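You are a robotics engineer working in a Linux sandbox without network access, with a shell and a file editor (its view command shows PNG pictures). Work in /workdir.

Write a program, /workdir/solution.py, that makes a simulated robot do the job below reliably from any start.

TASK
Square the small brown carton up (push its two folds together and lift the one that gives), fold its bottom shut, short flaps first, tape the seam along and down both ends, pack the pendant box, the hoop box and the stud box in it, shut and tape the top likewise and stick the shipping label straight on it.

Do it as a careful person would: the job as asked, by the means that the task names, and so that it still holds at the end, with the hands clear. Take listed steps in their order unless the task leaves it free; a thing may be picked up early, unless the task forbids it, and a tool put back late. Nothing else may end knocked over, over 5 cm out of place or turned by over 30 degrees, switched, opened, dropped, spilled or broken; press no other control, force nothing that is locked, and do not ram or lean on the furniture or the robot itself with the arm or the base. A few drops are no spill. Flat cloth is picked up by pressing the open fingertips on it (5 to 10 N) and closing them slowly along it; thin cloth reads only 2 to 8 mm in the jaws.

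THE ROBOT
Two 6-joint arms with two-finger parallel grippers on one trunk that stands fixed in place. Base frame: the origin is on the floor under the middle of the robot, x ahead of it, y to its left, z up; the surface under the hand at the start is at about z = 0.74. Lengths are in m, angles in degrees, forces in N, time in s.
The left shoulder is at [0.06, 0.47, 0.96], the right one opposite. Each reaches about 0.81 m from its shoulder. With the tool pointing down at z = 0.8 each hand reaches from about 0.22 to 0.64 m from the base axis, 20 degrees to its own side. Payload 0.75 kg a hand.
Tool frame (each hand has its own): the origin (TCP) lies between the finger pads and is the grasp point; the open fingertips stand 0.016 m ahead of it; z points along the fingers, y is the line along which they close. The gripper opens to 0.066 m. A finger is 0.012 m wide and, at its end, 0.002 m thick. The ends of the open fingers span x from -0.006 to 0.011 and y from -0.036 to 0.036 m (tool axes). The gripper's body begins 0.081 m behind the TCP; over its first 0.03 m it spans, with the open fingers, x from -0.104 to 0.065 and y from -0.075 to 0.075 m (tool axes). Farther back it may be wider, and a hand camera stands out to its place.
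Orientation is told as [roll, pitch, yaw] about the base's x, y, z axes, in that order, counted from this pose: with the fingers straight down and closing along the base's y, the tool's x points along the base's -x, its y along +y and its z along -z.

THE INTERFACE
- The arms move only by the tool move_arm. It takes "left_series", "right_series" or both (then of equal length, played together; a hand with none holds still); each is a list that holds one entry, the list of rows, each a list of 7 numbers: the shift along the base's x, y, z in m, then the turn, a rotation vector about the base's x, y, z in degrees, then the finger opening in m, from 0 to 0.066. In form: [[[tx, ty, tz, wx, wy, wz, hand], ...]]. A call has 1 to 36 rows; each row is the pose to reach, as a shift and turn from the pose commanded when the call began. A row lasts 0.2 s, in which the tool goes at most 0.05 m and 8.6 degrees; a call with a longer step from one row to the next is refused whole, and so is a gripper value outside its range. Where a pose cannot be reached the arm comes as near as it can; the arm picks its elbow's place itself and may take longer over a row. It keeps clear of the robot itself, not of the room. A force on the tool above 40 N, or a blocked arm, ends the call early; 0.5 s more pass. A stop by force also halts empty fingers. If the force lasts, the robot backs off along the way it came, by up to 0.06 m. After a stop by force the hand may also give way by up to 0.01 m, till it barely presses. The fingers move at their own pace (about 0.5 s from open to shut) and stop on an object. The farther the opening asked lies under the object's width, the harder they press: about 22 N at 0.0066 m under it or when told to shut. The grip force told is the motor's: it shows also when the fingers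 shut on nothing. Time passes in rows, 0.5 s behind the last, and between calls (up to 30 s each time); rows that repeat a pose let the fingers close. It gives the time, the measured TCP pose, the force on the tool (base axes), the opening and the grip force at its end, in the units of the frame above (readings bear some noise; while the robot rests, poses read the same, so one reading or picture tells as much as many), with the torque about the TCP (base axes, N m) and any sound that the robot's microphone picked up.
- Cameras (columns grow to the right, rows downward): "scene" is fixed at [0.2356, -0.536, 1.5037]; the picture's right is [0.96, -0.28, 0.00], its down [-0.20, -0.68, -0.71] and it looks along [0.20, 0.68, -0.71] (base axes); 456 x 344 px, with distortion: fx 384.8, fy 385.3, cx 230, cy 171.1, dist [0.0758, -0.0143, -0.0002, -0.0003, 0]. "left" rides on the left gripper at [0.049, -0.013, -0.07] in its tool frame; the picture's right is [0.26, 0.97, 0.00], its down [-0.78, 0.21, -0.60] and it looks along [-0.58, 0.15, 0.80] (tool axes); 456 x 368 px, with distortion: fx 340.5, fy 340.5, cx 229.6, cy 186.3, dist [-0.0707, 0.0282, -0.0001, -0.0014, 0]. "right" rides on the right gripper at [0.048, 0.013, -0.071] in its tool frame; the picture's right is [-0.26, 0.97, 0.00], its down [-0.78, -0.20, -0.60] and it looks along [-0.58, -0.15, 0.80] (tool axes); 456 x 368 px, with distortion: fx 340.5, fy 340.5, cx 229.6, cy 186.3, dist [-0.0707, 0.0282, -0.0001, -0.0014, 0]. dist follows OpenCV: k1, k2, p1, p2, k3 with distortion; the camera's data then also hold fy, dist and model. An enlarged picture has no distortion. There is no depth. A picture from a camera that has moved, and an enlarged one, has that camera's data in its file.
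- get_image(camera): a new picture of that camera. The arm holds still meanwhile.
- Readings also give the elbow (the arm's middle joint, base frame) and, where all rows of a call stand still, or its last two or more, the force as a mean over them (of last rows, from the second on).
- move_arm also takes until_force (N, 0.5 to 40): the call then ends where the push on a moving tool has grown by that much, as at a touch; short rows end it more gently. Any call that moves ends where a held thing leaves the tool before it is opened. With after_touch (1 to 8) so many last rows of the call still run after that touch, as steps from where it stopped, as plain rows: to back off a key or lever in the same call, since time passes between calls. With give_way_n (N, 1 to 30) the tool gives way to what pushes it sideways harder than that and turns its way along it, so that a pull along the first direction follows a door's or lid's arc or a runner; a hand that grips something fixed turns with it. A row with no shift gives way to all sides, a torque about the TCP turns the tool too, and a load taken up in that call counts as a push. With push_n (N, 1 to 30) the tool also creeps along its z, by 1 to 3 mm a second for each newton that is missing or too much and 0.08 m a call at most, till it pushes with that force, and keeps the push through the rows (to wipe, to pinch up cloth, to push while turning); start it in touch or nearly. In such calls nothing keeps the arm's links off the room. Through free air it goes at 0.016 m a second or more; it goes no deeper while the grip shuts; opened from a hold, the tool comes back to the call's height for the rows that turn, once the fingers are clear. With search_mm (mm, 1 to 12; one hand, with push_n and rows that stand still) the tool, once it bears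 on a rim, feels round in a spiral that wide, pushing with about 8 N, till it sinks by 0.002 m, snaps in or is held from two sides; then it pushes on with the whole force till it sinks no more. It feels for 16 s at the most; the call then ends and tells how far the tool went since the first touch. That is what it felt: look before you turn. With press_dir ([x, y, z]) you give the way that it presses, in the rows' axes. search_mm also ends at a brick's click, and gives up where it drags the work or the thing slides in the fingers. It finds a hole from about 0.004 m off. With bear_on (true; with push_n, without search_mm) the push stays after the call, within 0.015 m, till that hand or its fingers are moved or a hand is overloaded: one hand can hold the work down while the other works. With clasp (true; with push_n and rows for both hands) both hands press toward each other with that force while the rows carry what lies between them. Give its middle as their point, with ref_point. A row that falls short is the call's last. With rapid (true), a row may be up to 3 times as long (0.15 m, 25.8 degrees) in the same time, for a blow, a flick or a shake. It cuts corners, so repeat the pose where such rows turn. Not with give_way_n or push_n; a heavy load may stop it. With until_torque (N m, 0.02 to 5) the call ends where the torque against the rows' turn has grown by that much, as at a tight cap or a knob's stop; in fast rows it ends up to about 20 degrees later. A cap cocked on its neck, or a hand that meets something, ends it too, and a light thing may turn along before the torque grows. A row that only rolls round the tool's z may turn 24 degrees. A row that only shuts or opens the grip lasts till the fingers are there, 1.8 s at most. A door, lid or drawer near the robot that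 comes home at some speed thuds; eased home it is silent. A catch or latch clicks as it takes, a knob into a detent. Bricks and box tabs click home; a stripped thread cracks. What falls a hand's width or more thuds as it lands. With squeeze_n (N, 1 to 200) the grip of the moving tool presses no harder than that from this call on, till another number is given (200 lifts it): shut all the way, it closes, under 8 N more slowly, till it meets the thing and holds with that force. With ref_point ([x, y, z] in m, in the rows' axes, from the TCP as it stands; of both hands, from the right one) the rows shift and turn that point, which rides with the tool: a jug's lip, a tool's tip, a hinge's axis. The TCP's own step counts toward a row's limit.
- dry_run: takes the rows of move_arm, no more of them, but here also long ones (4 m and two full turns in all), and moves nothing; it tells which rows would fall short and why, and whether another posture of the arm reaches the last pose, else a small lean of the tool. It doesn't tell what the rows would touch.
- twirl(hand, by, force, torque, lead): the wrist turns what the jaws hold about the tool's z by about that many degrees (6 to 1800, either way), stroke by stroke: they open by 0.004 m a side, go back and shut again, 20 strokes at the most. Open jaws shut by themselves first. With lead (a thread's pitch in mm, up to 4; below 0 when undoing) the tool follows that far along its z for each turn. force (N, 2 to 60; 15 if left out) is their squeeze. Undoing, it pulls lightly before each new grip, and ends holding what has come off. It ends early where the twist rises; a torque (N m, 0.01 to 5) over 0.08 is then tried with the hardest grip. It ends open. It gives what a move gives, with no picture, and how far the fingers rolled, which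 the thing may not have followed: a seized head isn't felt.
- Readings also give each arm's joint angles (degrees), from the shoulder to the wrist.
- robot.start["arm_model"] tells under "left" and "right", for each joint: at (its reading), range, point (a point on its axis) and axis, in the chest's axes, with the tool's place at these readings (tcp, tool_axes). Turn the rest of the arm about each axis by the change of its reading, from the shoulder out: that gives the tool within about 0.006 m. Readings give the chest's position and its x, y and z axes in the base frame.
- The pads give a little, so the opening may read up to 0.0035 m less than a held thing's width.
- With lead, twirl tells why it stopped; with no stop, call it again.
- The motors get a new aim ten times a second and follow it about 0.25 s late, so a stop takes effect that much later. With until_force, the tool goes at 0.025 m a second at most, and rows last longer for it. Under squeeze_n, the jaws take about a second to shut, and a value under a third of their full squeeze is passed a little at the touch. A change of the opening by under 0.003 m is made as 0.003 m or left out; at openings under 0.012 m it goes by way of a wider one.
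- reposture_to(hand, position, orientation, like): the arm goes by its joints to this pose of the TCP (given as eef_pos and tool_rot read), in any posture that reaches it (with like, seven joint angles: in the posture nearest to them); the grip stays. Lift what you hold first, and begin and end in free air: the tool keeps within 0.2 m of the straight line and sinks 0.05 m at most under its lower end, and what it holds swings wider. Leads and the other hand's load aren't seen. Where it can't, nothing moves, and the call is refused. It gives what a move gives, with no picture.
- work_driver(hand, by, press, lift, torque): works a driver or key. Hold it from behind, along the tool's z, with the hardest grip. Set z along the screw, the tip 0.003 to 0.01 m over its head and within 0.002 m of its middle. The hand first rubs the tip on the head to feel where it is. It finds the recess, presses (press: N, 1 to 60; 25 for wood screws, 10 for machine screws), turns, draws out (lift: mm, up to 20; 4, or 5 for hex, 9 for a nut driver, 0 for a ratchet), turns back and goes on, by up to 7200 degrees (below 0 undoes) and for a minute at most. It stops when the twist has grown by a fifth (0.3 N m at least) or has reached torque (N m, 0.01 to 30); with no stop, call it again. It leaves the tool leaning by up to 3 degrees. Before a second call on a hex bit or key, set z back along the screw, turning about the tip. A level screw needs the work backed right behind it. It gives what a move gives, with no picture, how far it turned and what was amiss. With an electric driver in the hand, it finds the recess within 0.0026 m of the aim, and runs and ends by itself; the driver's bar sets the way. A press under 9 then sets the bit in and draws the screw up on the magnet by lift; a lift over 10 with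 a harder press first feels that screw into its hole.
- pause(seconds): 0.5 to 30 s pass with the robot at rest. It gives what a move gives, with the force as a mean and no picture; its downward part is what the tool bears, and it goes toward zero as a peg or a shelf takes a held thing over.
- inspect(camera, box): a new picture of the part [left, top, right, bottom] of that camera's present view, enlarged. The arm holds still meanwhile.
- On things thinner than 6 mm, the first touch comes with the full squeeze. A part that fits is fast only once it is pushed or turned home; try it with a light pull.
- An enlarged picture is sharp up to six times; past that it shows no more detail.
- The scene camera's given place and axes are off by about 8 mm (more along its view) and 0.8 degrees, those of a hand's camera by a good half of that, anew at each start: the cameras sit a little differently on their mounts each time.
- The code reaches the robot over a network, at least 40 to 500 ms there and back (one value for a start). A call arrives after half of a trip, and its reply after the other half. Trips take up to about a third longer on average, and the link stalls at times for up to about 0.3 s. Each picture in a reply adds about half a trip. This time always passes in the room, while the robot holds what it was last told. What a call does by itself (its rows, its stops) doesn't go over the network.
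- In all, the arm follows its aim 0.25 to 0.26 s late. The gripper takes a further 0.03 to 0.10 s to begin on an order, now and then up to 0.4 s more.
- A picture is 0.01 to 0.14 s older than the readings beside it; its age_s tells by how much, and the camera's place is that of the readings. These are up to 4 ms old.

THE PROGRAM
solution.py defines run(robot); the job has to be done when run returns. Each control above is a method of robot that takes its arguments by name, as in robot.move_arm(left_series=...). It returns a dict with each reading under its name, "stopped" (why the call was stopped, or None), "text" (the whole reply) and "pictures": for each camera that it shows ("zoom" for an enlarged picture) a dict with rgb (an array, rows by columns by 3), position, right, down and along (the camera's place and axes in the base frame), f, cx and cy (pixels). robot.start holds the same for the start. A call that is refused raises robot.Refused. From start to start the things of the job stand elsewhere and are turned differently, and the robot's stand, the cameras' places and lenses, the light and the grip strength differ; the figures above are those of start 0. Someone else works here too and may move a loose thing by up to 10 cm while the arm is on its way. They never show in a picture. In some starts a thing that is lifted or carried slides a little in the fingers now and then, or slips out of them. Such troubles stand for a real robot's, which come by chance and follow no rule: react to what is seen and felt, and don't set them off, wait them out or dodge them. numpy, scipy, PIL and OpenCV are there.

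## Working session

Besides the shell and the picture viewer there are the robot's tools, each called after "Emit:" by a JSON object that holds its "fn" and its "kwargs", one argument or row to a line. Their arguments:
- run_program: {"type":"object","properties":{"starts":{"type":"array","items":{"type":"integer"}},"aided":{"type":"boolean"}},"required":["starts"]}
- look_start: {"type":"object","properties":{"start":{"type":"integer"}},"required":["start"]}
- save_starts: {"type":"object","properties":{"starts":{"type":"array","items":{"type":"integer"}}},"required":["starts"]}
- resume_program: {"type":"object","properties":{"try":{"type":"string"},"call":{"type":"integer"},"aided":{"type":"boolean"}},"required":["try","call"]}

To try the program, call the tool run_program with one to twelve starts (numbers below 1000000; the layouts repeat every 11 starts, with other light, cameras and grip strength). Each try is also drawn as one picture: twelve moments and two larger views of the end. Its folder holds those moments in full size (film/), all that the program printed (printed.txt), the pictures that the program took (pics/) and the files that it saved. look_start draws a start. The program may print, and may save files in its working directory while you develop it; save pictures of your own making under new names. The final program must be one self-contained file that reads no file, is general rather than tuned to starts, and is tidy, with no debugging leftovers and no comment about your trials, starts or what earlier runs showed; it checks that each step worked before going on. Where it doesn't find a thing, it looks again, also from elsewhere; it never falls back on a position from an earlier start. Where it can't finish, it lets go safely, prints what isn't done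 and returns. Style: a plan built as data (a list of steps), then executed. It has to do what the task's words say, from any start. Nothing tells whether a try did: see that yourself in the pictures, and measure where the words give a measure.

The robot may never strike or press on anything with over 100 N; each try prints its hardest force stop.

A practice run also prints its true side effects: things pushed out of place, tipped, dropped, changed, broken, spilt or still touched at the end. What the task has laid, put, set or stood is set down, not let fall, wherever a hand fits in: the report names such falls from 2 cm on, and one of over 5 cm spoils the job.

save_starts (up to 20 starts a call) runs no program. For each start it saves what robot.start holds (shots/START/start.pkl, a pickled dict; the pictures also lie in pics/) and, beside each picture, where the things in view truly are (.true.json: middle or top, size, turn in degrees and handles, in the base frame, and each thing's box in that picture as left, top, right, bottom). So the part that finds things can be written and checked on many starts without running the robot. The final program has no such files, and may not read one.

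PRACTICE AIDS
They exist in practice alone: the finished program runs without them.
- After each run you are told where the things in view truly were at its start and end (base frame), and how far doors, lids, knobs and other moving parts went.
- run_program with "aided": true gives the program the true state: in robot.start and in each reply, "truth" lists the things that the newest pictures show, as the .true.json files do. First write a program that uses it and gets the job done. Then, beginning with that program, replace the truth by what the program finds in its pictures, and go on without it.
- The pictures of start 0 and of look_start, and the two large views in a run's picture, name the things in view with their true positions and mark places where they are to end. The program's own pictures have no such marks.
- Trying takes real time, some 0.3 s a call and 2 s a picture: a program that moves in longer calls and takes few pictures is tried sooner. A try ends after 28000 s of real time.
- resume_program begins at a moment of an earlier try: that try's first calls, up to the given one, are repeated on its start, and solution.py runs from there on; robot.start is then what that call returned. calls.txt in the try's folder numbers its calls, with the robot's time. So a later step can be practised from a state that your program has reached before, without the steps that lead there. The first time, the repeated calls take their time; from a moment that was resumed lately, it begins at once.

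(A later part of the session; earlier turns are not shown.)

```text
truly, parts that move: small brown carton left bottom flap turns from 90 (shut) to 0 (open) degrees: 0 at the start, 0 to 0 on the way, 0 at the end; small brown carton front bottom flap turns from 90 (shut) to 0 (open) degrees: -0 at the start, -0 to -0 on the way, -0 at the end; small brown carton back bottom flap turns from 90 (shut) to 0 (open) degrees: 0 at the start, 0 to 0 on the way, 0 at the end; small brown carton right bottom flap turns from 90 (shut) to 0 (open) degrees: -0 at the start, -0 to -0 on the way, -0 at the end; small brown carton left wall turns from 90 (shut) to 0 (open) degrees: 2 at the start, 2 to 2 on the way, 2 at the end; small brown carton back wall turns from 90 (shut) to 0 (open) degrees: 178 at the start, 178 to 178 on the way, 178 at the end; small brown carton left top flap turns from 90 (shut) to 0 (open) degrees: 0 at the start, 0 to 0 on the way, 0 at the end; small brown carton front top flap turns from 90 (shut) to 0 (open) degrees: -0 at the start, -0 to -0 on the way, -0 at the end

start 25: the program did not end by itself; ended at 109 s after 80 calls; force stops 0; side effects: none; picture: runs/099_start25/film.png
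truly, at the start (base frame, m): pendant box middle [0.304, -0.074, 0.757], turned 21.0 degrees; small brown carton inside top [0.486, 0.291, 0.819], turned -127.0 degrees; hoop box middle [0.433, -0.074, 0.757], turned -76.0 degrees; stud box middle [0.525, -0.069, 0.757], turned 97.0 degrees; shipping label middle [0.609, -0.041, 0.815], turned -96.0 degrees; small brown carton back bottom flap middle [0.36, 0.198, 0.751], turned to 0.0 degrees (shut 90.0, open 0.0); small brown carton right bottom flap middle [0.348, 0.175, 0.744], turned to -0.0 degrees (shut 90.0, open 0.0); small brown carton back wall middle [0.427, 0.147, 0.751], turned to 178.0 degrees (shut 90.0, open 0.0); small brown carton right wall middle [0.412, 0.127, 0.744], turned to 2.0 degrees (shut 90.0, open 0.0); small brown carton right top flap middle [0.476, 0.079, 0.744], turned to -0.0 degrees (shut 90.0, open 0.0); small brown carton back top flap middle [0.494, 0.097, 0.751], turned to 0.0 degrees (shut 90.0, open 0.0); small brown carton front bottom flap middle [0.45, 0.317, 0.742], turned to -0.0 degrees (shut 90.0, open 0.0); small brown carton left bottom flap middle [0.469, 0.335, 0.748], turned to 0.0 degrees (shut 90.0, open 0.0); label feeder middle [0.647, -0.046, 0.777], turned -96.0 degrees; small brown carton left wall middle [0.532, 0.287, 0.748], turned to 2.0 degrees (shut 90.0, open 0.0); black fan pendant middle [0.555, -0.315, 0.77], turned -90.0 degrees
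truly, at the end (base frame, m): pendant box middle [0.304, -0.074, 0.757], turned 21.0 degrees; small brown carton inside top [0.486, 0.291, 0.819], turned -127.0 degrees; hoop box middle [0.433, -0.074, 0.757], turned -76.0 degrees; stud box middle [0.525, -0.069, 0.757], turned 97.0 degrees; shipping label middle [0.609, -0.041, 0.815], turned -96.0 degrees; red tape gun middle [0.454, 0.504, 0.769], turned 10.0 degrees; small brown carton left bottom flap middle [0.469, 0.335, 0.748], turned to 0.0 degrees (shut 90.0, open 0.0); small brown carton front bottom flap middle [0.45, 0.317, 0.742], turned to -0.0 degrees (shut 90.0, open 0.0); small brown carton back bottom flap middle [0.36, 0.198, 0.751], turned to 0.0 degrees (shut 90.0, open 0.0); small brown carton right bottom flap middle [0.348, 0.175, 0.744], turned to -0.0 degrees (shut 90.0, open 0.0); hook bar middle [0.547, -0.52, 0.748], turned -90.0 degrees; black fan pendant middle [0.555, -0.315, 0.77], turned -90.0 degrees; small brown carton left wall middle [0.532, 0.287, 0.748], turned to 2.0 degrees (shut 90.0, open 0.0)
truly, parts that move: small brown carton back bottom flap turns from 90 (shut) to 0 (open) degrees: 0 at the start, 0 to 0 on the way, 0 at the end; small brown carton right bottom flap turns from 90 (shut) to 0 (open) degrees: -0 at the start, -0 to -0 on the way, -0 at the end; small brown carton back wall turns from 90 (shut) to 0 (open) degrees: 178 at the start, 178 to 178 on the way, 178 at the end; small brown carton right wall turns from 90 (shut) to 0 (open) degrees: 2 at the start, 2 to 2 on the way, 2 at the end; small brown carton right top flap turns from 90 (shut) to 0 (open) degrees: -0 at the start, -0 to -0 on the way, -0 at the end; small brown carton back top flap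 turns from 90 (shut) to 0 (open) degrees: 0 at the start, 0 to 0 on the way, 0 at the end; small brown carton front bottom flap turns from 90 (shut) to 0 (open) degrees: -0 at the start, -0 to -0 on the way, -0 at the end; small brown carton left bottom flap turns from 90 (shut) to 0 (open) degrees: 0 at the start, 0 to 0 on the way, 0 at the end

start 26: the program ran to its end; ended at 1236 s after 738 calls; force stops 3, the hardest at 45 N; side effects: tape gun is still touched; picture: runs/099_start26/film.png
truly, at the start (base frame, m): pendant box middle [0.44, 0.081, 0.757], turned 13.0 degrees; small brown carton inside top [0.391, 0.392, 0.818], turned -127.0 degrees; hoop box middle [0.287, -0.03, 0.757], turned 49.0 degrees; stud box middle [0.482, -0.109, 0.757], turned 145.0 degrees; shipping label middle [0.594, 0.053, 0.815], turned -101.0 degrees; small brown carton left wall middle [0.438, 0.388, 0.748], turned to 2.0 degrees (shut 90.0, open 0.0); small brown carton left top flap middle [0.502, 0.341, 0.748], turned to 0.0 degrees (shut 90.0, open 0.0); small brown carton front top flap middle [0.49, 0.318, 0.742], turned to 0.0 degrees (shut 90.0, open 0.0); small brown carton left bottom flap middle [0.374, 0.436, 0.748], turned to 0.0 degrees (shut 90.0, open 0.0); small brown carton front bottom flap middle [0.356, 0.418, 0.742], turned to 0.0 degrees (shut 90.0, open 0.0); small brown carton back wall middle [0.334, 0.248, 0.751], turned to 178.0 degrees (shut 90.0, open 0.0); small brown carton back top flap middle [0.401, 0.198, 0.751], turned to 0.0 degrees (shut 90.0, open 0.0); small brown carton back bottom flap middle [0.266, 0.298, 0.751], turned to 0.0 degrees (shut 90.0, open 0.0); small brown carton right top flap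 middle [0.383, 0.18, 0.744], turned to -0.0 degrees (shut 90.0, open 0.0); red tape gun middle [0.404, 0.604, 0.769], turned 10.0 degrees; leaflet middle [0.744, 0.403, 0.873], turned -110.0 degrees
truly, at the end (base frame, m): small brown carton middle [0.484, 0.106, 0.787], turned -88.0 degrees; stud box middle [0.429, 0.104, 0.762], turned 2.0 degrees; shipping label middle [0.594, 0.053, 0.815], turned -101.0 degrees; small brown carton front top flap middle [0.481, 0.106, 0.871], turned to 4.4 degrees (shut 90.0, open 0.0); red tape gun middle [0.348, -0.054, 0.977], turned -173.0 degrees; small brown carton right top flap middle [0.409, 0.033, 0.852], turned to 53.9 degrees (shut 90.0, open 0.0); small brown carton left top flap middle [0.405, 0.174, 0.85], turned to 56.6 degrees (shut 90.0, open 0.0); small brown carton back top flap middle [0.333, 0.102, 0.871], turned to 4.4 degrees (shut 90.0, open 0.0); small brown carton left wall middle [0.404, 0.206, 0.787], turned to 89.9 degrees (shut 90.0, open 0.0); small brown carton front bottom flap middle [0.446, 0.105, 0.742], turned to 90.0 degrees (shut 90.0, open 0.0); small brown carton back wall middle [0.33, 0.102, 0.787], turned to 90.1 degrees (shut 90.0, open 0.0); small brown carton right bottom flap middle [0.409, 0.041, 0.745], turned to 89.7 degrees (shut 90.0, open 0.0); small brown carton left bottom flap middle [0.405, 0.168, 0.745], turned to 89.7 degrees (shut 90.0, open 0.0); label feeder middle [0.631, 0.046, 0.777], turned -101.0 degrees; black fan pendant middle [0.503, -0.214, 0.77], turned -90.0 degrees; gold fan pendant middle [0.541, -0.215, 0.77], turned -90.0 degrees
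truly, parts that move: small brown carton left wall turns from 90 (shut) to 0 (open) degrees: 2 at the start, 2 to 135 on the way, 89.9 at the end; small brown carton left top flap turns from 90 (shut) to 0 (open) degrees: 0 at the start, 0 to 97.7 on the way, 56.6 at the end; small brown carton front top flap turns from 90 (shut) to 0 (open) degrees: 0 at the start, -2.5 to 18.3 on the way, 4.4 at the end; small brown carton left bottom flap turns from 90 (shut) to 0 (open) degrees: 0 at the start, 0 to 97.2 on the way, 89.7 at the end; small brown carton front bottom flap turns from 90 (shut) to 0 (open) degrees: 0 at the start, -0.8 to 90.3 on the way, 90 at the end; small brown carton back wall turns from 90 (shut) to 0 (open) degrees: 178 at the start, 45 to 178 on the way, 90.1 at the end; small brown carton back top flap turns from 90 (shut) to 0 (open) degrees: 0 at the start, -1.5 to 20.9 on the way, 4.4 at the end; small brown carton back bottom flap turns from 90 (shut) to 0 (open) degrees: 0 at the start, -1.7 to 90.3 on the way, 90 at the end
STOP ('hold_top',) Failed('the right arm cannot move on: it found no way there; nothing moved') i_tape.py:114 i_tape.py:103 <string>:200 a_motion.py:370 <string>:92 a_motion.py:409 a_motion.py:421

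start 28: the program ran to its end; ended at 472 s after 279 calls; force stops 0; side effects: none; picture: runs/099_start28/film.png
truly, at the start (base frame, m): small brown carton middle [0.503, 0.249, 0.742], turned -84.0 degrees; pendant box middle [0.326, -0.148, 0.757], turned -89.0 degrees; small brown carton inside top [0.464, 0.245, 0.818], turned -84.0 degrees; hoop box middle [0.521, -0.03, 0.757], turned 5.0 degrees; stud box middle [0.41, -0.189, 0.757], turned -104.0 degrees; shipping label middle [0.622, -0.084, 0.815], turned -106.0 degrees; small brown carton left bottom flap middle [0.421, 0.266, 0.748], turned to 0.0 degrees (shut 90.0, open 0.0); small brown carton front bottom flap middle [0.42, 0.24, 0.742], turned to 0.0 degrees (shut 90.0, open 0.0); small brown carton back bottom flap middle [0.434, 0.091, 0.751], turned to 0.0 degrees (shut 90.0, open 0.0); small brown carton left wall middle [0.501, 0.274, 0.748], turned to 2.0 degrees (shut 90.0, open 0.0); small brown carton right bottom flap middle [0.441, 0.067, 0.744], turned to -0.0 degrees (shut 90.0, open 0.0); small brown carton back wall middle [0.518, 0.099, 0.751], turned to 178.0 degrees (shut 90.0, open 0.0); small brown carton left top flap middle [0.58, 0.281, 0.748], turned to 0.0 degrees (shut 90.0, open 0.0); small brown carton front top flap middle [0.587, 0.257, 0.742], turned to 0.0 degrees (shut 90.0, open 0.0); small brown carton back top flap middle [0.601, 0.107, 0.751], turned to 0.0 degrees (shut 90.0, open 0.0); black fan pendant middle [0.555, -0.315, 0.77], turned -90.0 degrees
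truly, at the end (base frame, m): small brown carton middle [0.422, 0.115, 0.742], turned -104.0 degrees; pendant box middle [0.321, -0.483, 0.757], turned -89.0 degrees; hoop box middle [0.321, -0.375, 0.757], turned 91.0 degrees; stud box middle [0.324, -0.593, 0.757], turned -89.0 degrees; shipping label middle [0.622, -0.084, 0.815], turned -106.0 degrees; red tape gun middle [0.454, 0.504, 0.769], turned 10.0 degrees; small brown carton left bottom flap middle [0.365, 0.218, 0.818], turned to 1.2 degrees (shut 90.0, open 0.0); small brown carton left wall middle [0.443, 0.2, 0.818], turned to 79.1 degrees (shut 90.0, open 0.0); small brown carton back bottom flap middle [0.334, 0.107, 0.893], turned to 0.0 degrees (shut 90.0, open 0.0); hook bar middle [0.547, -0.52, 0.748], turned -90.0 degrees; black fan pendant middle [0.555, -0.315, 0.77], turned -90.0 degrees; small brown carton back wall middle [0.415, 0.087, 0.893], turned to 100.9 degrees (shut 90.0, open 0.0); small brown carton front bottom flap middle [0.34, 0.134, 0.742], turned to 0.3 degrees (shut 90.0, open 0.0); gold fan pendant middle [0.591, -0.315, 0.77], turned -90.0 degrees; small brown carton left top flap middle [0.52, 0.181, 0.818], turned to 1.0 degrees (shut 90.0, open 0.0)
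truly, parts that move: small brown carton left bottom flap turns from 90 (shut) to 0 (open) degrees: 0 at the start, 0 to 1.3 on the way, 1.2 at the end; small brown carton front bottom flap turns from 90 (shut) to 0 (open) degrees: 0 at the start, 0 to 0.3 on the way, 0.3 at the end; small brown carton back bottom flap turns from 90 (shut) to 0 (open) degrees: 0 at the start, 0 to 0 on the way, 0 at the end; small brown carton left wall turns from 90 (shut) to 0 (open) degrees: 2 at the start, 2 to 135 on the way, 79.1 at the end; small brown carton right bottom flap turns from 90 (shut) to 0 (open) degrees: -0 at the start, -0 to -0 on the way, 0 at the end; small brown carton back wall turns from 90 (shut) to 0 (open) degrees: 178 at the start, 45 to 178 on the way, 100.9 at the end; small brown carton left top flap turns from 90 (shut) to 0 (open) degrees: 0 at the start, 0 to 1 on the way, 1 at the end; small brown carton front top flap turns from 90 (shut) to 0 (open) degrees: 0 at the start, 0 to 1 on the way, 1 at the end
STOP ('stand_up',) Failed('the carton is not to be seen') g_move.py:71 e_job.py:111

start 29: the program ran to its end; ended at 353 s after 240 calls; force stops 0; side effects: none; picture: runs/099_start29/film.png
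truly, at the start (base frame, m): pendant box middle [0.26, -0.044, 0.757], turned 0.0 degrees; small brown carton inside top [0.33, 0.275, 0.818], turned -90.0 degrees; hoop box middle [0.549, 0.082, 0.757], turned -180.0 degrees; stud box middle [0.413, -0.146, 0.757], turned 34.0 degrees; shipping label middle [0.563, -0.05, 0.815], turned -90.0 degrees; small brown carton left wall middle [0.37, 0.3, 0.748], turned to 2.0 degrees (shut 90.0, open 0.0); small brown carton left top flap middle [0.45, 0.3, 0.748], turned to 0.0 degrees (shut 90.0, open 0.0); small brown carton front top flap middle [0.454, 0.275, 0.742], turned to 0.0 degrees (shut 90.0, open 0.0); small brown carton left bottom flap middle [0.29, 0.3, 0.748], turned to 0.0 degrees (shut 90.0, open 0.0); small brown carton front bottom flap middle [0.286, 0.275, 0.742], turned to 0.0 degrees (shut 90.0, open 0.0); small brown carton back wall middle [0.37, 0.125, 0.751], turned to 178.0 degrees (shut 90.0, open 0.0); small brown carton back top flap middle [0.454, 0.125, 0.751], turned to 0.0 degrees (shut 90.0, open 0.0); red tape gun middle [0.404, 0.504, 0.769], turned 10.0 degrees; small brown carton right bottom flap middle [0.29, 0.1, 0.744], turned to -0.0 degrees (shut 90.0, open 0.0); small brown carton back bottom flap middle [0.286, 0.125, 0.751], turned to 0.0 degrees (shut 90.0, open 0.0); small brown carton right wall middle [0.37, 0.1, 0.744], turned to 2.0 degrees (shut 90.0, open 0.0)
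truly, at the end (base frame, m): small brown carton middle [0.319, 0.048, 0.742], turned -85.0 degrees; pendant box middle [0.288, -0.484, 0.757], turned 92.0 degrees; hoop box middle [0.287, -0.377, 0.757], turned 92.0 degrees; stud box middle [0.292, -0.595, 0.757], turned 91.0 degrees; shipping label middle [0.563, -0.05, 0.815], turned -90.0 degrees; red tape gun middle [0.404, 0.504, 0.769], turned 10.0 degrees; hook bar middle [0.497, -0.52, 0.748], turned -90.0 degrees; black fan pendant middle [0.505, -0.315, 0.77], turned -90.0 degrees; gold fan pendant middle [0.541, -0.315, 0.77], turned -90.0 degrees; small brown carton right bottom flap middle [0.253, -0.133, 0.744], turned to 0.0 degrees (shut 90.0, open 0.0); copper fan pendant middle [0.577, -0.315, 0.77], turned -90.0 degrees; small brown carton back bottom flap middle [0.248, -0.108, 0.751], turned to 0.3 degrees (shut 90.0, open 0.0); rack foot middle [0.605, -0.52, 0.859], turned -90.0 degrees
truly, parts that move: small brown carton left wall turns from 90 (shut) to 0 (open) degrees: 2 at the start, 2 to 2 on the way, 2 at the end; small brown carton left top flap turns from 90 (shut) to 0 (open) degrees: 0 at the start, 0 to 0 on the way, 0 at the end; small brown carton front top flap turns from 90 (shut) to 0 (open) degrees: 0 at the start, 0 to 0.1 on the way, 0.1 at the end; small brown carton left bottom flap turns from 90 (shut) to 0 (open) degrees: 0 at the start, 0 to 0 on the way, 0 at the end; small brown carton front bottom flap turns from 90 (shut) to 0 (open) degrees: 0 at the start, 0 to 0.1 on the way, 0.1 at the end; small brown carton back wall turns from 90 (shut) to 0 (open) degrees: 178 at the start, 178 to 178 on the way, 178 at the end; small brown carton back top flap turns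 from 90 (shut) to 0 (open) degrees: 0 at the start, 0 to 0 on the way, 0 at the end; small brown carton right bottom flap turns from 90 (shut) to 0 (open) degrees: -0 at the start, -0 to -0 on the way, 0 at the end
STOP ('slide_blank',) Failed('the carton is not to be seen') g_erect.py:19 e_job.py:111

start 30: the program ran to its end; ended at 146 s after 83 calls; force stops 0; side effects: none; picture: runs/099_start30/film.png
truly, at the start (base frame, m): small brown carton middle [0.394, 0.352, 0.742], turned -97.0 degrees; pendant box middle [0.268, 0.061, 0.757], turned 78.0 degrees; small brown carton inside top [0.355, 0.357, 0.818], turned -97.0 degrees; hoop box middle [0.376, -0.038, 0.757], turned 11.0 degrees; stud box middle [0.581, 0.184, 0.757], turned -147.0 degrees; shipping label middle [0.581, 0.043, 0.815], turned -86.0 degrees; small brown carton right bottom flap middle [0.295, 0.188, 0.744], turned to -0.0 degrees (shut 90.0, open 0.0); small brown carton right wall middle [0.374, 0.178, 0.744], turned to 2.0 degrees (shut 90.0, open 0.0); small brown carton back bottom flap middle [0.294, 0.213, 0.751], turned to 0.0 degrees (shut 90.0, open 0.0); small brown carton back wall middle [0.377, 0.203, 0.751], turned to 178.0 degrees (shut 90.0, open 0.0); small brown carton left bottom flap middle [0.318, 0.386, 0.748], turned to 0.0 degrees (shut 90.0, open 0.0); small brown carton left wall middle [0.397, 0.377, 0.748], turned to 2.0 degrees (shut 90.0, open 0.0); small brown carton right top flap middle [0.453, 0.169, 0.744], turned to -0.0 degrees (shut 90.0, open 0.0); small brown carton front bottom flap middle [0.311, 0.362, 0.742], turned to 0.0 degrees (shut 90.0, open 0.0); small brown carton back top flap middle [0.46, 0.193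, 0.751], turned to 0.0 degrees (shut 90.0, open 0.0); small brown carton left top flap middle [0.477, 0.368, 0.748], turned to 0.0 degrees (shut 90.0, open 0.0)
truly, at the end (base frame, m): pendant box middle [0.268, 0.061, 0.757], turned 78.0 degrees; small brown carton inside top [0.355, 0.357, 0.818], turned -97.0 degrees; hoop box middle [0.376, -0.038, 0.757], turned 11.0 degrees; stud box middle [0.581, 0.184, 0.757], turned -147.0 degrees; shipping label middle [0.581, 0.043, 0.815], turned -86.0 degrees; small brown carton left bottom flap middle [0.318, 0.386, 0.748], turned to 0.0 degrees (shut 90.0, open 0.0); small brown carton front bottom flap middle [0.311, 0.362, 0.742], turned to 0.0 degrees (shut 90.0, open 0.0); small brown carton left wall middle [0.397, 0.377, 0.748], turned to 2.0 degrees (shut 90.0, open 0.0); red tape gun middle [0.404, 0.654, 0.769], turned 10.0 degrees; small brown carton left top flap middle [0.477, 0.368, 0.748], turned to 0.0 degrees (shut 90.0, open 0.0); small brown carton back bottom flap middle [0.294, 0.213, 0.751], turned to 0.0 degrees (shut 90.0, open 0.0); small brown carton front top flap middle [0.478, 0.342, 0.742], turned to 0.0 degrees (shut 90.0, open 0.0); hook bar middle [0.497, -0.37, 0.748], turned -90.0 degrees; small brown carton right bottom flap middle [0.295, 0.188, 0.744], turned to -0.0 degrees (shut 90.0, open 0.0); small brown carton back wall middle [0.377, 0.203, 0.751], turned to 178.0 degrees (shut 90.0, open 0.0); small brown carton right wall middle [0.374, 0.178, 0.744], turned to 2.0 degrees (shut 90.0, open 0.0)
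truly, parts that move: small brown carton right bottom flap turns from 90 (shut) to 0 (open) degrees: -0 at the start, -0 to -0 on the way, -0 at the end; small brown carton right wall turns from 90 (shut) to 0 (open) degrees: 2 at the start, 2 to 2 on the way, 2 at the end; small brown carton back bottom flap turns from 90 (shut) to 0 (open) degrees: 0 at the start, 0 to 0 on the way, 0 at the end; small brown carton back wall turns from 90 (shut) to 0 (open) degrees: 178 at the start, 178 to 178 on the way, 178 at the end; small brown carton left bottom flap turns from 90 (shut) to 0 (open) degrees: 0 at the start, 0 to 0 on the way, 0 at the end; small brown carton left wall turns from 90 (shut) to 0 (open) degrees: 2 at the start, 2 to 2 on the way, 2 at the end; small brown carton right top flap turns from 90 (shut) to 0 (open) degrees: -0 at the start, -0 to -0 on the way, -0 at the end; small brown carton front bottom flap turns from 90 (shut) to 0 (open) degrees: 0 at the start, 0 to 0 on the way, 0 at the end
STOP ('survey',) Failed('the tape gun is not to be seen') e_job.py:46

start 31: the program did not end by itself; ended at 109 s after 80 calls; force stops 0; side effects: none; picture: runs/099_start31/film.png
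truly, at the start (base frame, m): pendant box middle [0.392, 0.043, 0.757], turned -158.0 degrees; small brown carton inside top [0.349, 0.346, 0.819], turned -92.0 degrees; hoop box middle [0.362, -0.093, 0.757], turned 152.0 degrees; stud box middle [0.539, -0.011, 0.757], turned 48.0 degrees; shipping label middle [0.658, 0.084, 0.815], turned -90.0 degrees; small brown carton right wall middle [0.384, 0.169, 0.744], turned to 2.0 degrees (shut 90.0, open 0.0); small brown carton left wall middle [0.389, 0.37, 0.748], turned to 2.0 degrees (shut 90.0, open 0.0); small brown carton left bottom flap middle [0.31, 0.372, 0.748], turned to 0.0 degrees (shut 90.0, open 0.0); small brown carton back wall middle [0.385, 0.195, 0.751], turned to 178.0 degrees (shut 90.0, open 0.0); small brown carton left top flap middle [0.469, 0.368, 0.748], turned to 0.0 degrees (shut 90.0, open 0.0); small brown carton front bottom flap middle [0.305, 0.347, 0.742], turned to -0.0 degrees (shut 90.0, open 0.0); small brown carton back bottom flap middle [0.301, 0.197, 0.751], turned to 0.0 degrees (shut 90.0, open 0.0); black fan pendant middle [0.555, -0.215, 0.77], turned -90.0 degrees; small brown carton front top flap middle [0.473, 0.342, 0.742], turned to -0.0 degrees (shut 90.0, open 0.0); small brown carton back top flap middle [0.469, 0.193, 0.751], turned to 0.0 degrees (shut 90.0, open 0.0); gold fan pendant middle [0.591, -0.215, 0.77], turned -90.0 degrees
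truly, at the end (base frame, m): pendant box middle [0.392, 0.043, 0.757], turned -158.0 degrees; small brown carton inside top [0.349, 0.346, 0.819], turned -92.0 degrees; hoop box middle [0.362, -0.093, 0.757], turned 152.0 degrees; stud box middle [0.539, -0.011, 0.757], turned 48.0 degrees; shipping label middle [0.658, 0.084, 0.815], turned -90.0 degrees; small brown carton left bottom flap middle [0.31, 0.372, 0.748], turned to 0.0 degrees (shut 90.0, open 0.0); small brown carton front bottom flap middle [0.305, 0.347, 0.742], turned to -0.0 degrees (shut 90.0, open 0.0); small brown carton left wall middle [0.389, 0.37, 0.748], turned to 2.0 degrees (shut 90.0, open 0.0); small brown carton left top flap middle [0.469, 0.368, 0.748], turned to 0.0 degrees (shut 90.0, open 0.0); red tape gun middle [0.454, 0.604, 0.769], turned 10.0 degrees; small brown carton front top flap middle [0.473, 0.342, 0.742], turned to -0.0 degrees (shut 90.0, open 0.0); small brown carton back bottom flap middle [0.301, 0.197, 0.751], turned to 0.0 degrees (shut 90.0, open 0.0); small brown carton back wall middle [0.385, 0.195, 0.751], turned to 178.0 degrees (shut 90.0, open 0.0); small brown carton right bottom flap middle [0.304, 0.172, 0.744], turned to -0.0 degrees (shut 90.0, open 0.0); hook bar middle [0.547, -0.42, 0.748], turned -90.0 degrees; small brown carton right wall middle [0.384, 0.169, 0.744], turned to 2.0 degrees (shut 90.0, open 0.0)
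truly, parts that move: small brown carton right wall turns from 90 (shut) to 0 (open) degrees: 2 at the start, 2 to 2 on the way, 2 at the end; small brown carton left wall turns from 90 (shut) to 0 (open) degrees: 2 at the start, 2 to 2 on the way, 2 at the end; small brown carton left bottom flap turns from 90 (shut) to 0 (open) degrees: 0 at the start, 0 to 0 on the way, 0 at the end; small brown carton back wall turns from 90 (shut) to 0 (open) degrees: 178 at the start, 178 to 178 on the way, 178 at the end; small brown carton left top flap turns from 90 (shut) to 0 (open) degrees: 0 at the start, 0 to 0 on the way, 0 at the end; small brown carton front bottom flap turns from 90 (shut) to 0 (open) degrees: -0 at the start, -0 to -0 on the way, -0 at the end; small brown carton back bottom flap turns from 90 (shut) to 0 (open) degrees: 0 at the start, 0 to 0 on the way, 0 at the end; small brown carton front top flap turns from 90 (shut) to 0 (open) degrees: -0 at the start, -0 to -0 on the way, -0 at the end

start 32: the program ran to its end; ended at 397 s after 232 calls; force stops 0; side effects: none; picture: runs/099_start32/film.png
truly, at the start (base frame, m): pendant box middle [0.347, 0.066, 0.757], turned 19.0 degrees; small brown carton inside top [0.286, 0.181, 0.819], turned 8.0 degrees; hoop box middle [0.242, -0.111, 0.757], turned -96.0 degrees; stud box middle [0.395, -0.042, 0.757], turned -25.0 degrees; shipping label middle [0.57, -0.018, 0.815], turned -106.0 degrees; small brown carton back wall middle [0.428, 0.241, 0.751], turned to 178.0 degrees (shut 90.0, open 0.0); small brown carton back bottom flap middle [0.44, 0.158, 0.751], turned to 0.0 degrees (shut 90.0, open 0.0); small brown carton front bottom flap middle [0.292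, 0.137, 0.742], turned to -0.0 degrees (shut 90.0, open 0.0); small brown carton left bottom flap middle [0.266, 0.137, 0.748], turned to 0.0 degrees (shut 90.0, open 0.0); small brown carton left wall middle [0.255, 0.216, 0.748], turned to 2.0 degrees (shut 90.0, open 0.0); small brown carton back top flap middle [0.416, 0.324, 0.751], turned to 0.0 degrees (shut 90.0, open 0.0); small brown carton front top flap middle [0.268, 0.303, 0.742], turned to -0.0 degrees (shut 90.0, open 0.0); small brown carton left top flap middle [0.244, 0.295, 0.748], turned to 0.0 degrees (shut 90.0, open 0.0); label feeder middle [0.607, -0.029, 0.777], turned -106.0 degrees; black fan pendant middle [0.455, -0.315, 0.77], turned -90.0 degrees; gold fan pendant middle [0.491, -0.315, 0.77], turned -90.0 degrees
truly, at the end (base frame, m): small brown carton middle [0.322, 0.198, 0.742], turned -11.0 degrees; pendant box middle [0.288, -0.386, 0.757], turned 89.0 degrees; small brown carton inside top [0.314, 0.159, 0.818], turned -11.0 degrees; hoop box middle [0.283, -0.601, 0.757], turned -90.0 degrees; stud box middle [0.284, -0.492, 0.757], turned -90.0 degrees; shipping label middle [0.57, -0.018, 0.815], turned -106.0 degrees; small brown carton left top flap middle [0.313, 0.281, 0.748], turned to 0.0 degrees (shut 90.0, open 0.0); small brown carton front top flap middle [0.339, 0.28, 0.742], turned to 0.1 degrees (shut 90.0, open 0.0); small brown carton left wall middle [0.297, 0.203, 0.748], turned to 2.0 degrees (shut 90.0, open 0.0); small brown carton left bottom flap middle [0.282, 0.124, 0.748], turned to 0.0 degrees (shut 90.0, open 0.0); small brown carton back top flap middle [0.486, 0.25, 0.751], turned to 0.0 degrees (shut 90.0, open 0.0); small brown carton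 front bottom flap middle [0.305, 0.116, 0.742], turned to 0.1 degrees (shut 90.0, open 0.0); small brown carton back wall middle [0.469, 0.168, 0.751], turned to 178.0 degrees (shut 90.0, open 0.0); red tape gun middle [0.354, 0.504, 0.769], turned 10.0 degrees; small brown carton back bottom flap middle [0.452, 0.086, 0.751], turned to 0.0 degrees (shut 90.0, open 0.0); hook bar middle [0.447, -0.52, 0.748], turned -90.0 degrees
truly, parts that move: small brown carton back wall turns from 90 (shut) to 0 (open) degrees: 178 at the start, 178 to 178 on the way, 178 at the end; small brown carton back bottom flap turns from 90 (shut) to 0 (open) degrees: 0 at the start, 0 to 0 on the way, 0 at the end; small brown carton front bottom flap turns from 90 (shut) to 0 (open) degrees: -0 at the start, -0 to 0.1 on the way, 0.1 at the end; small brown carton left bottom flap turns from 90 (shut) to 0 (open) degrees: 0 at the start, 0 to 0 on the way, 0 at the end; small brown carton left wall turns from 90 (shut) to 0 (open) degrees: 2 at the start, 2 to 2 on the way, 2 at the end; small brown carton back top flap turns from 90 (shut) to 0 (open) degrees: 0 at the start, 0 to 0 on the way, 0 at the end; small brown carton front top flap turns from 90 (shut) to 0 (open) degrees: -0 at the start, -0 to 0.1 on the way, 0.1 at the end; small brown carton left top flap turns from 90 (shut) to 0 (open) degrees: 0 at the start, 0 to 0 on the way, 0 at the end
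STOP ('slide_blank',) Failed('the flat carton does not slide into place') g_erect.py:20
```

```bash
cd /workdir; free -m; cat /sys/fs/cgroup/memory.max /sys/fs/cgroup/memory.peak 2>/dev/null; cat /sys/fs/cgroup/memory.events 2>/dev/null; df -h /workdir | tail -1; for k in 24 25 31; do echo "--$k"; cat runs/099_start$k/printed.txt | tail -3; tail -2 runs/099_start$k/log.txt; tail -1 runs/099_start$k/calls.txt | cut -c1-100; done; grep -H -E "^gauge|^edge" runs/099*/log.txt | cut -c14-200
```

```text
               total        used        free      shared  buff/cache   available
Mem:            3987         301        3751          13         115        3685
Swap:              0           0           0
/dev/vda        252G  2.8G   79G   4% /
--24
81 115.6 s reposture_to
--25
80 109.2 s reposture_to
--31
80 109.2 s reposture_to
t22/log.txt:gauge -0.3 [0.005 0.001 0.   ] | pend q0.78 2mm -0d | hoop q0.73 0mm 1d | stud q0.78 0mm -0d | labe q0.74 1mm 0d | tape q0.66 1mm 1d | cart q0.59 3mm 0d
t22/log.txt:edge 0.250 tip [ 0.495 -0.068] leaflet 0.68 display 0.56
t23/log.txt:gauge -0.2 [0.004 0.002 0.   ] | pend q0.87 1mm -0d | hoop q0.82 1mm 0d | stud q0.84 1mm 1d | labe q0.82 1mm 0d | tape q0.80 2mm 1d | cart q0.69 2mm 0d
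t23/log.txt:edge 0.200 tip [ 0.495 -0.115] leaflet 0.62 display 0.51
t26/log.txt:gauge -0.4 [-0.001  0.002  0.   ] | pend q0.84 1mm 1d | hoop q0.79 0mm 0d | stud q0.89 1mm 1d | labe q0.82 3mm 1d | tape q0.53 4mm -0d | cart q0.70 2mm 0d
t26/log.txt:edge 0.200 tip [0.547 0.062] leaflet 0.60 display 0.50
t28/log.txt:gauge -0.7 [-0.002  0.001  0.   ] | pend q0.74 2mm -0d | hoop q0.78 1mm -0d | stud q0.69 2mm 1d | labe q0.82 2mm 0d | tape q0.76 4mm -0d | cart q0.67 3mm 0d
t28/log.txt:edge 0.245 tip [ 0.574 -0.078] leaflet 0.72 display 0.55
t29/log.txt:gauge -1.3 [0.005 0.002 0.   ] | pend q0.80 1mm -0d | hoop q0.75 1mm -0d | stud q0.72 2mm -1d | labe q0.80 1mm 0d | tape q0.75 1mm -1d | cart q0.74 3mm 0d
t29/log.txt:edge 0.205 tip [ 0.521 -0.06 ] leaflet 0.66 display 0.50
t32/log.txt:gauge -0.0 [-0.002  0.001  0.   ] | pend q0.81 0mm 1d | hoop q0.74 1mm -0d | stud q0.85 1mm 1d | labe q0.75 1mm 1d | tape q0.85 1mm -0d | cart q0.62 2mm 0d
t32/log.txt:edge 0.160 tip [ 0.524 -0.004] leaflet 0.59 display 0.45
```

```bash
cd /workdir; for k in 23 29 32; do echo "--$k"; sed -n '/== 1 /,$p' runs/099_start$k/log.txt | cut -c1-170; done
```

```text
--23
== 1 ('clear_boxes',) done: call 129 t 188
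  f13 carton sl q0.64 [0.417 0.258] [-81, 2] err [-3, 2, 0, 0] 1s
  f14 carton sl q0.62 [0.288 0.08 ] [-47, 3] err [0, 1, -1, 1] 4s
  f15 carton s q0.64 [0.288 0.075] [-46, 2] err [0, -4, 0, 0] 0s
  f16 carton sl q0.63 [0.344 0.267] [-67, 2] err [-4, 1, 0, 0] 5s
  f17 carton s q0.58 [0.354 0.269] [-69, 0] err [6, 4, -1, -2] 3s
  f18 carton sl q0.63 [0.344 0.286] [-71, 2] err [-4, 1, 0, 0] 5s
  f19 carton s q0.58 [0.395 0.144] [107, 0] err [48, -140, 179, -2] 3s
  f20 carton s q0.61 [0.344 0.287] [-71, 2] err [-3, 2, 0, 0] 3s
  f21 carton s q0.57 [0.396 0.144] [107, 0] err [48, -140, 179, -2] 3s
  f22 carton s q0.62 [0.344 0.287] [-71, 2] err [-3, 2, 0, 0] 3s
STOP ('slide_blank',) Failed('no hand gets at the carton') g_erect.py:17 e_job.py:142 <string>:206 e_job.py:131
  c [0.372 0.214 0.746] yaw -71 phi 2 
--29
== 1 ('clear_boxes',) done: call 174 t 242
  f18 carton sl q0.72 [0.379 0.264] [-91, 2] err [-2, -4, 0, 0] 1s
  f19 carton sl q0.70 [0.327 0.044] [-85, 0] err [-1, -3, 2, -2] 1s
  f20 carton sl q0.58 [0.327 0.045] [-85, 0] err [-1, -2, 1, -2] 3s
  f21 carton sl q0.47 [0.346 0.284] [-1, 0] err [21, 242, 86, -2] 3s
  f22 carton s q0.43 [0.346 0.281] [-1, 0] err [22, 239, 86, -2] 3s
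  f23 carton sl q0.29 NOT FOUND [0.366 0.282] [-90, 0] err [41, 240, -4, -2] 5s
  f24 carton slr q0.34 NOT FOUND [0.366 0.282] [-90, 0] err [41, 240, -4, -2] 8s
  f25 carton slr q0.28 NOT FOUND [0.366 0.282] [-90, 0] err [40, 240, -3, -2] 6s
  f26 carton slr q0.33 NOT FOUND [0.366 0.282] [-90, 0] err [41, 240, -4, -2] 7s
STOP ('slide_blank',) Failed('the carton is not to be seen') g_erect.py:19 e_job.py:111
  c [ 0.33  -0.032  0.746] yaw -87 phi 2 
--32
== 1 ('clear_boxes',) done: call 143 t 223
  f13 carton s q0.89 [0.281 0.221] [9, 1] err [3, 0, 1, -1] 0s
  f14 carton sl q0.71 [0.324 0.195] [-10, 1] err [3, 0, 0, -1] 6s
  f15 carton s q0.77 [0.318 0.195] [-10, 1] err [-3, 0, 1, -1] 0s
  f16 carton sl q0.71 [0.325 0.195] [-10, 1] err [3, 0, 0, -1] 5s
  f17 carton s q0.76 [0.319 0.196] [-10, 1] err [-3, 0, 1, -1] 0s
  f18 carton sl q0.71 [0.325 0.196] [-10, 1] err [3, 0, 0, -1] 5s
  f19 carton s q0.75 [0.319 0.196] [-10, 1] err [-3, 1, 1, -1] 0s
  f20 carton sl q0.72 [0.325 0.196] [-10, 1] err [3, -1, 1, -1] 6s
  f21 carton s q0.77 [0.319 0.197] [-10, 1] err [-3, 0, 1, -1] 0s
  f22 carton sl q0.72 [0.323 0.198] [-10, 1] err [3, 0, 0, -1] 6s
  f23 carton s q0.77 [0.318 0.198] [-10, 1] err [-3, 1, 0, -1] 0s
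  f24 carton sl q0.70 [0.325 0.199] [-11, 1] err [3, 0, 0, -1] 6s
  f25 carton s q0.75 [0.319 0.199] [-11, 1] err [-3, 1, 0, -1] 0s
  f26 carton sl q0.72 [0.325 0.198] [-11, 1] err [3, 0, 0, -1] 5s
  f27 carton s q0.73 [0.319 0.199] [-11, 1] err [-3, 1, 1, -1] 0s
  f28 carton sl q0.71 [0.323 0.199] [-11, 1] err [3, 0, 1, -1] 5s
STOP ('slide_blank',) Failed('the flat carton does not slide into place') g_erect.py:20
  c [0.394 0.184 0.746] yaw -12 phi 2 
```

```bash
cd /workdir; dmesg 2>/dev/null | grep -i -E "killed process" | cut -c1-160 | tail -3; python3 dev/finds.py 099_start29/20 099_start29/21 099_start23/17 099_start23/19 099_start32/14 | cut -c1-170
```

```text
099_start29/20 carton True q0.58 [  0.327   0.045 -84.902   0.138] err [-1. -2.  1. -2.] true scores [0.37, 0.26] 3.4s
099_start29/21 carton True q0.47 [ 0.346  0.284 -0.693  0.08 ] err [ 21. 242.  86.  -2.] true scores [0.51, 0.28] 3.3s
099_start23/17 carton True q0.58 [  0.354   0.269 -69.145   0.454] err [ 6.  4. -1. -2.] true scores [0.43] 2.9s
099_start23/19 carton True q0.58 [  0.395   0.144 107.253  -0.497] err [  48. -140.  179.   -2.] true scores [0.47] 3.3s
099_start32/14 carton True q0.71 [  0.324   0.195 -10.27    1.463] err [ 3. -0.  0. -1.] true scores [0.66, 0.51] 6.2s
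```

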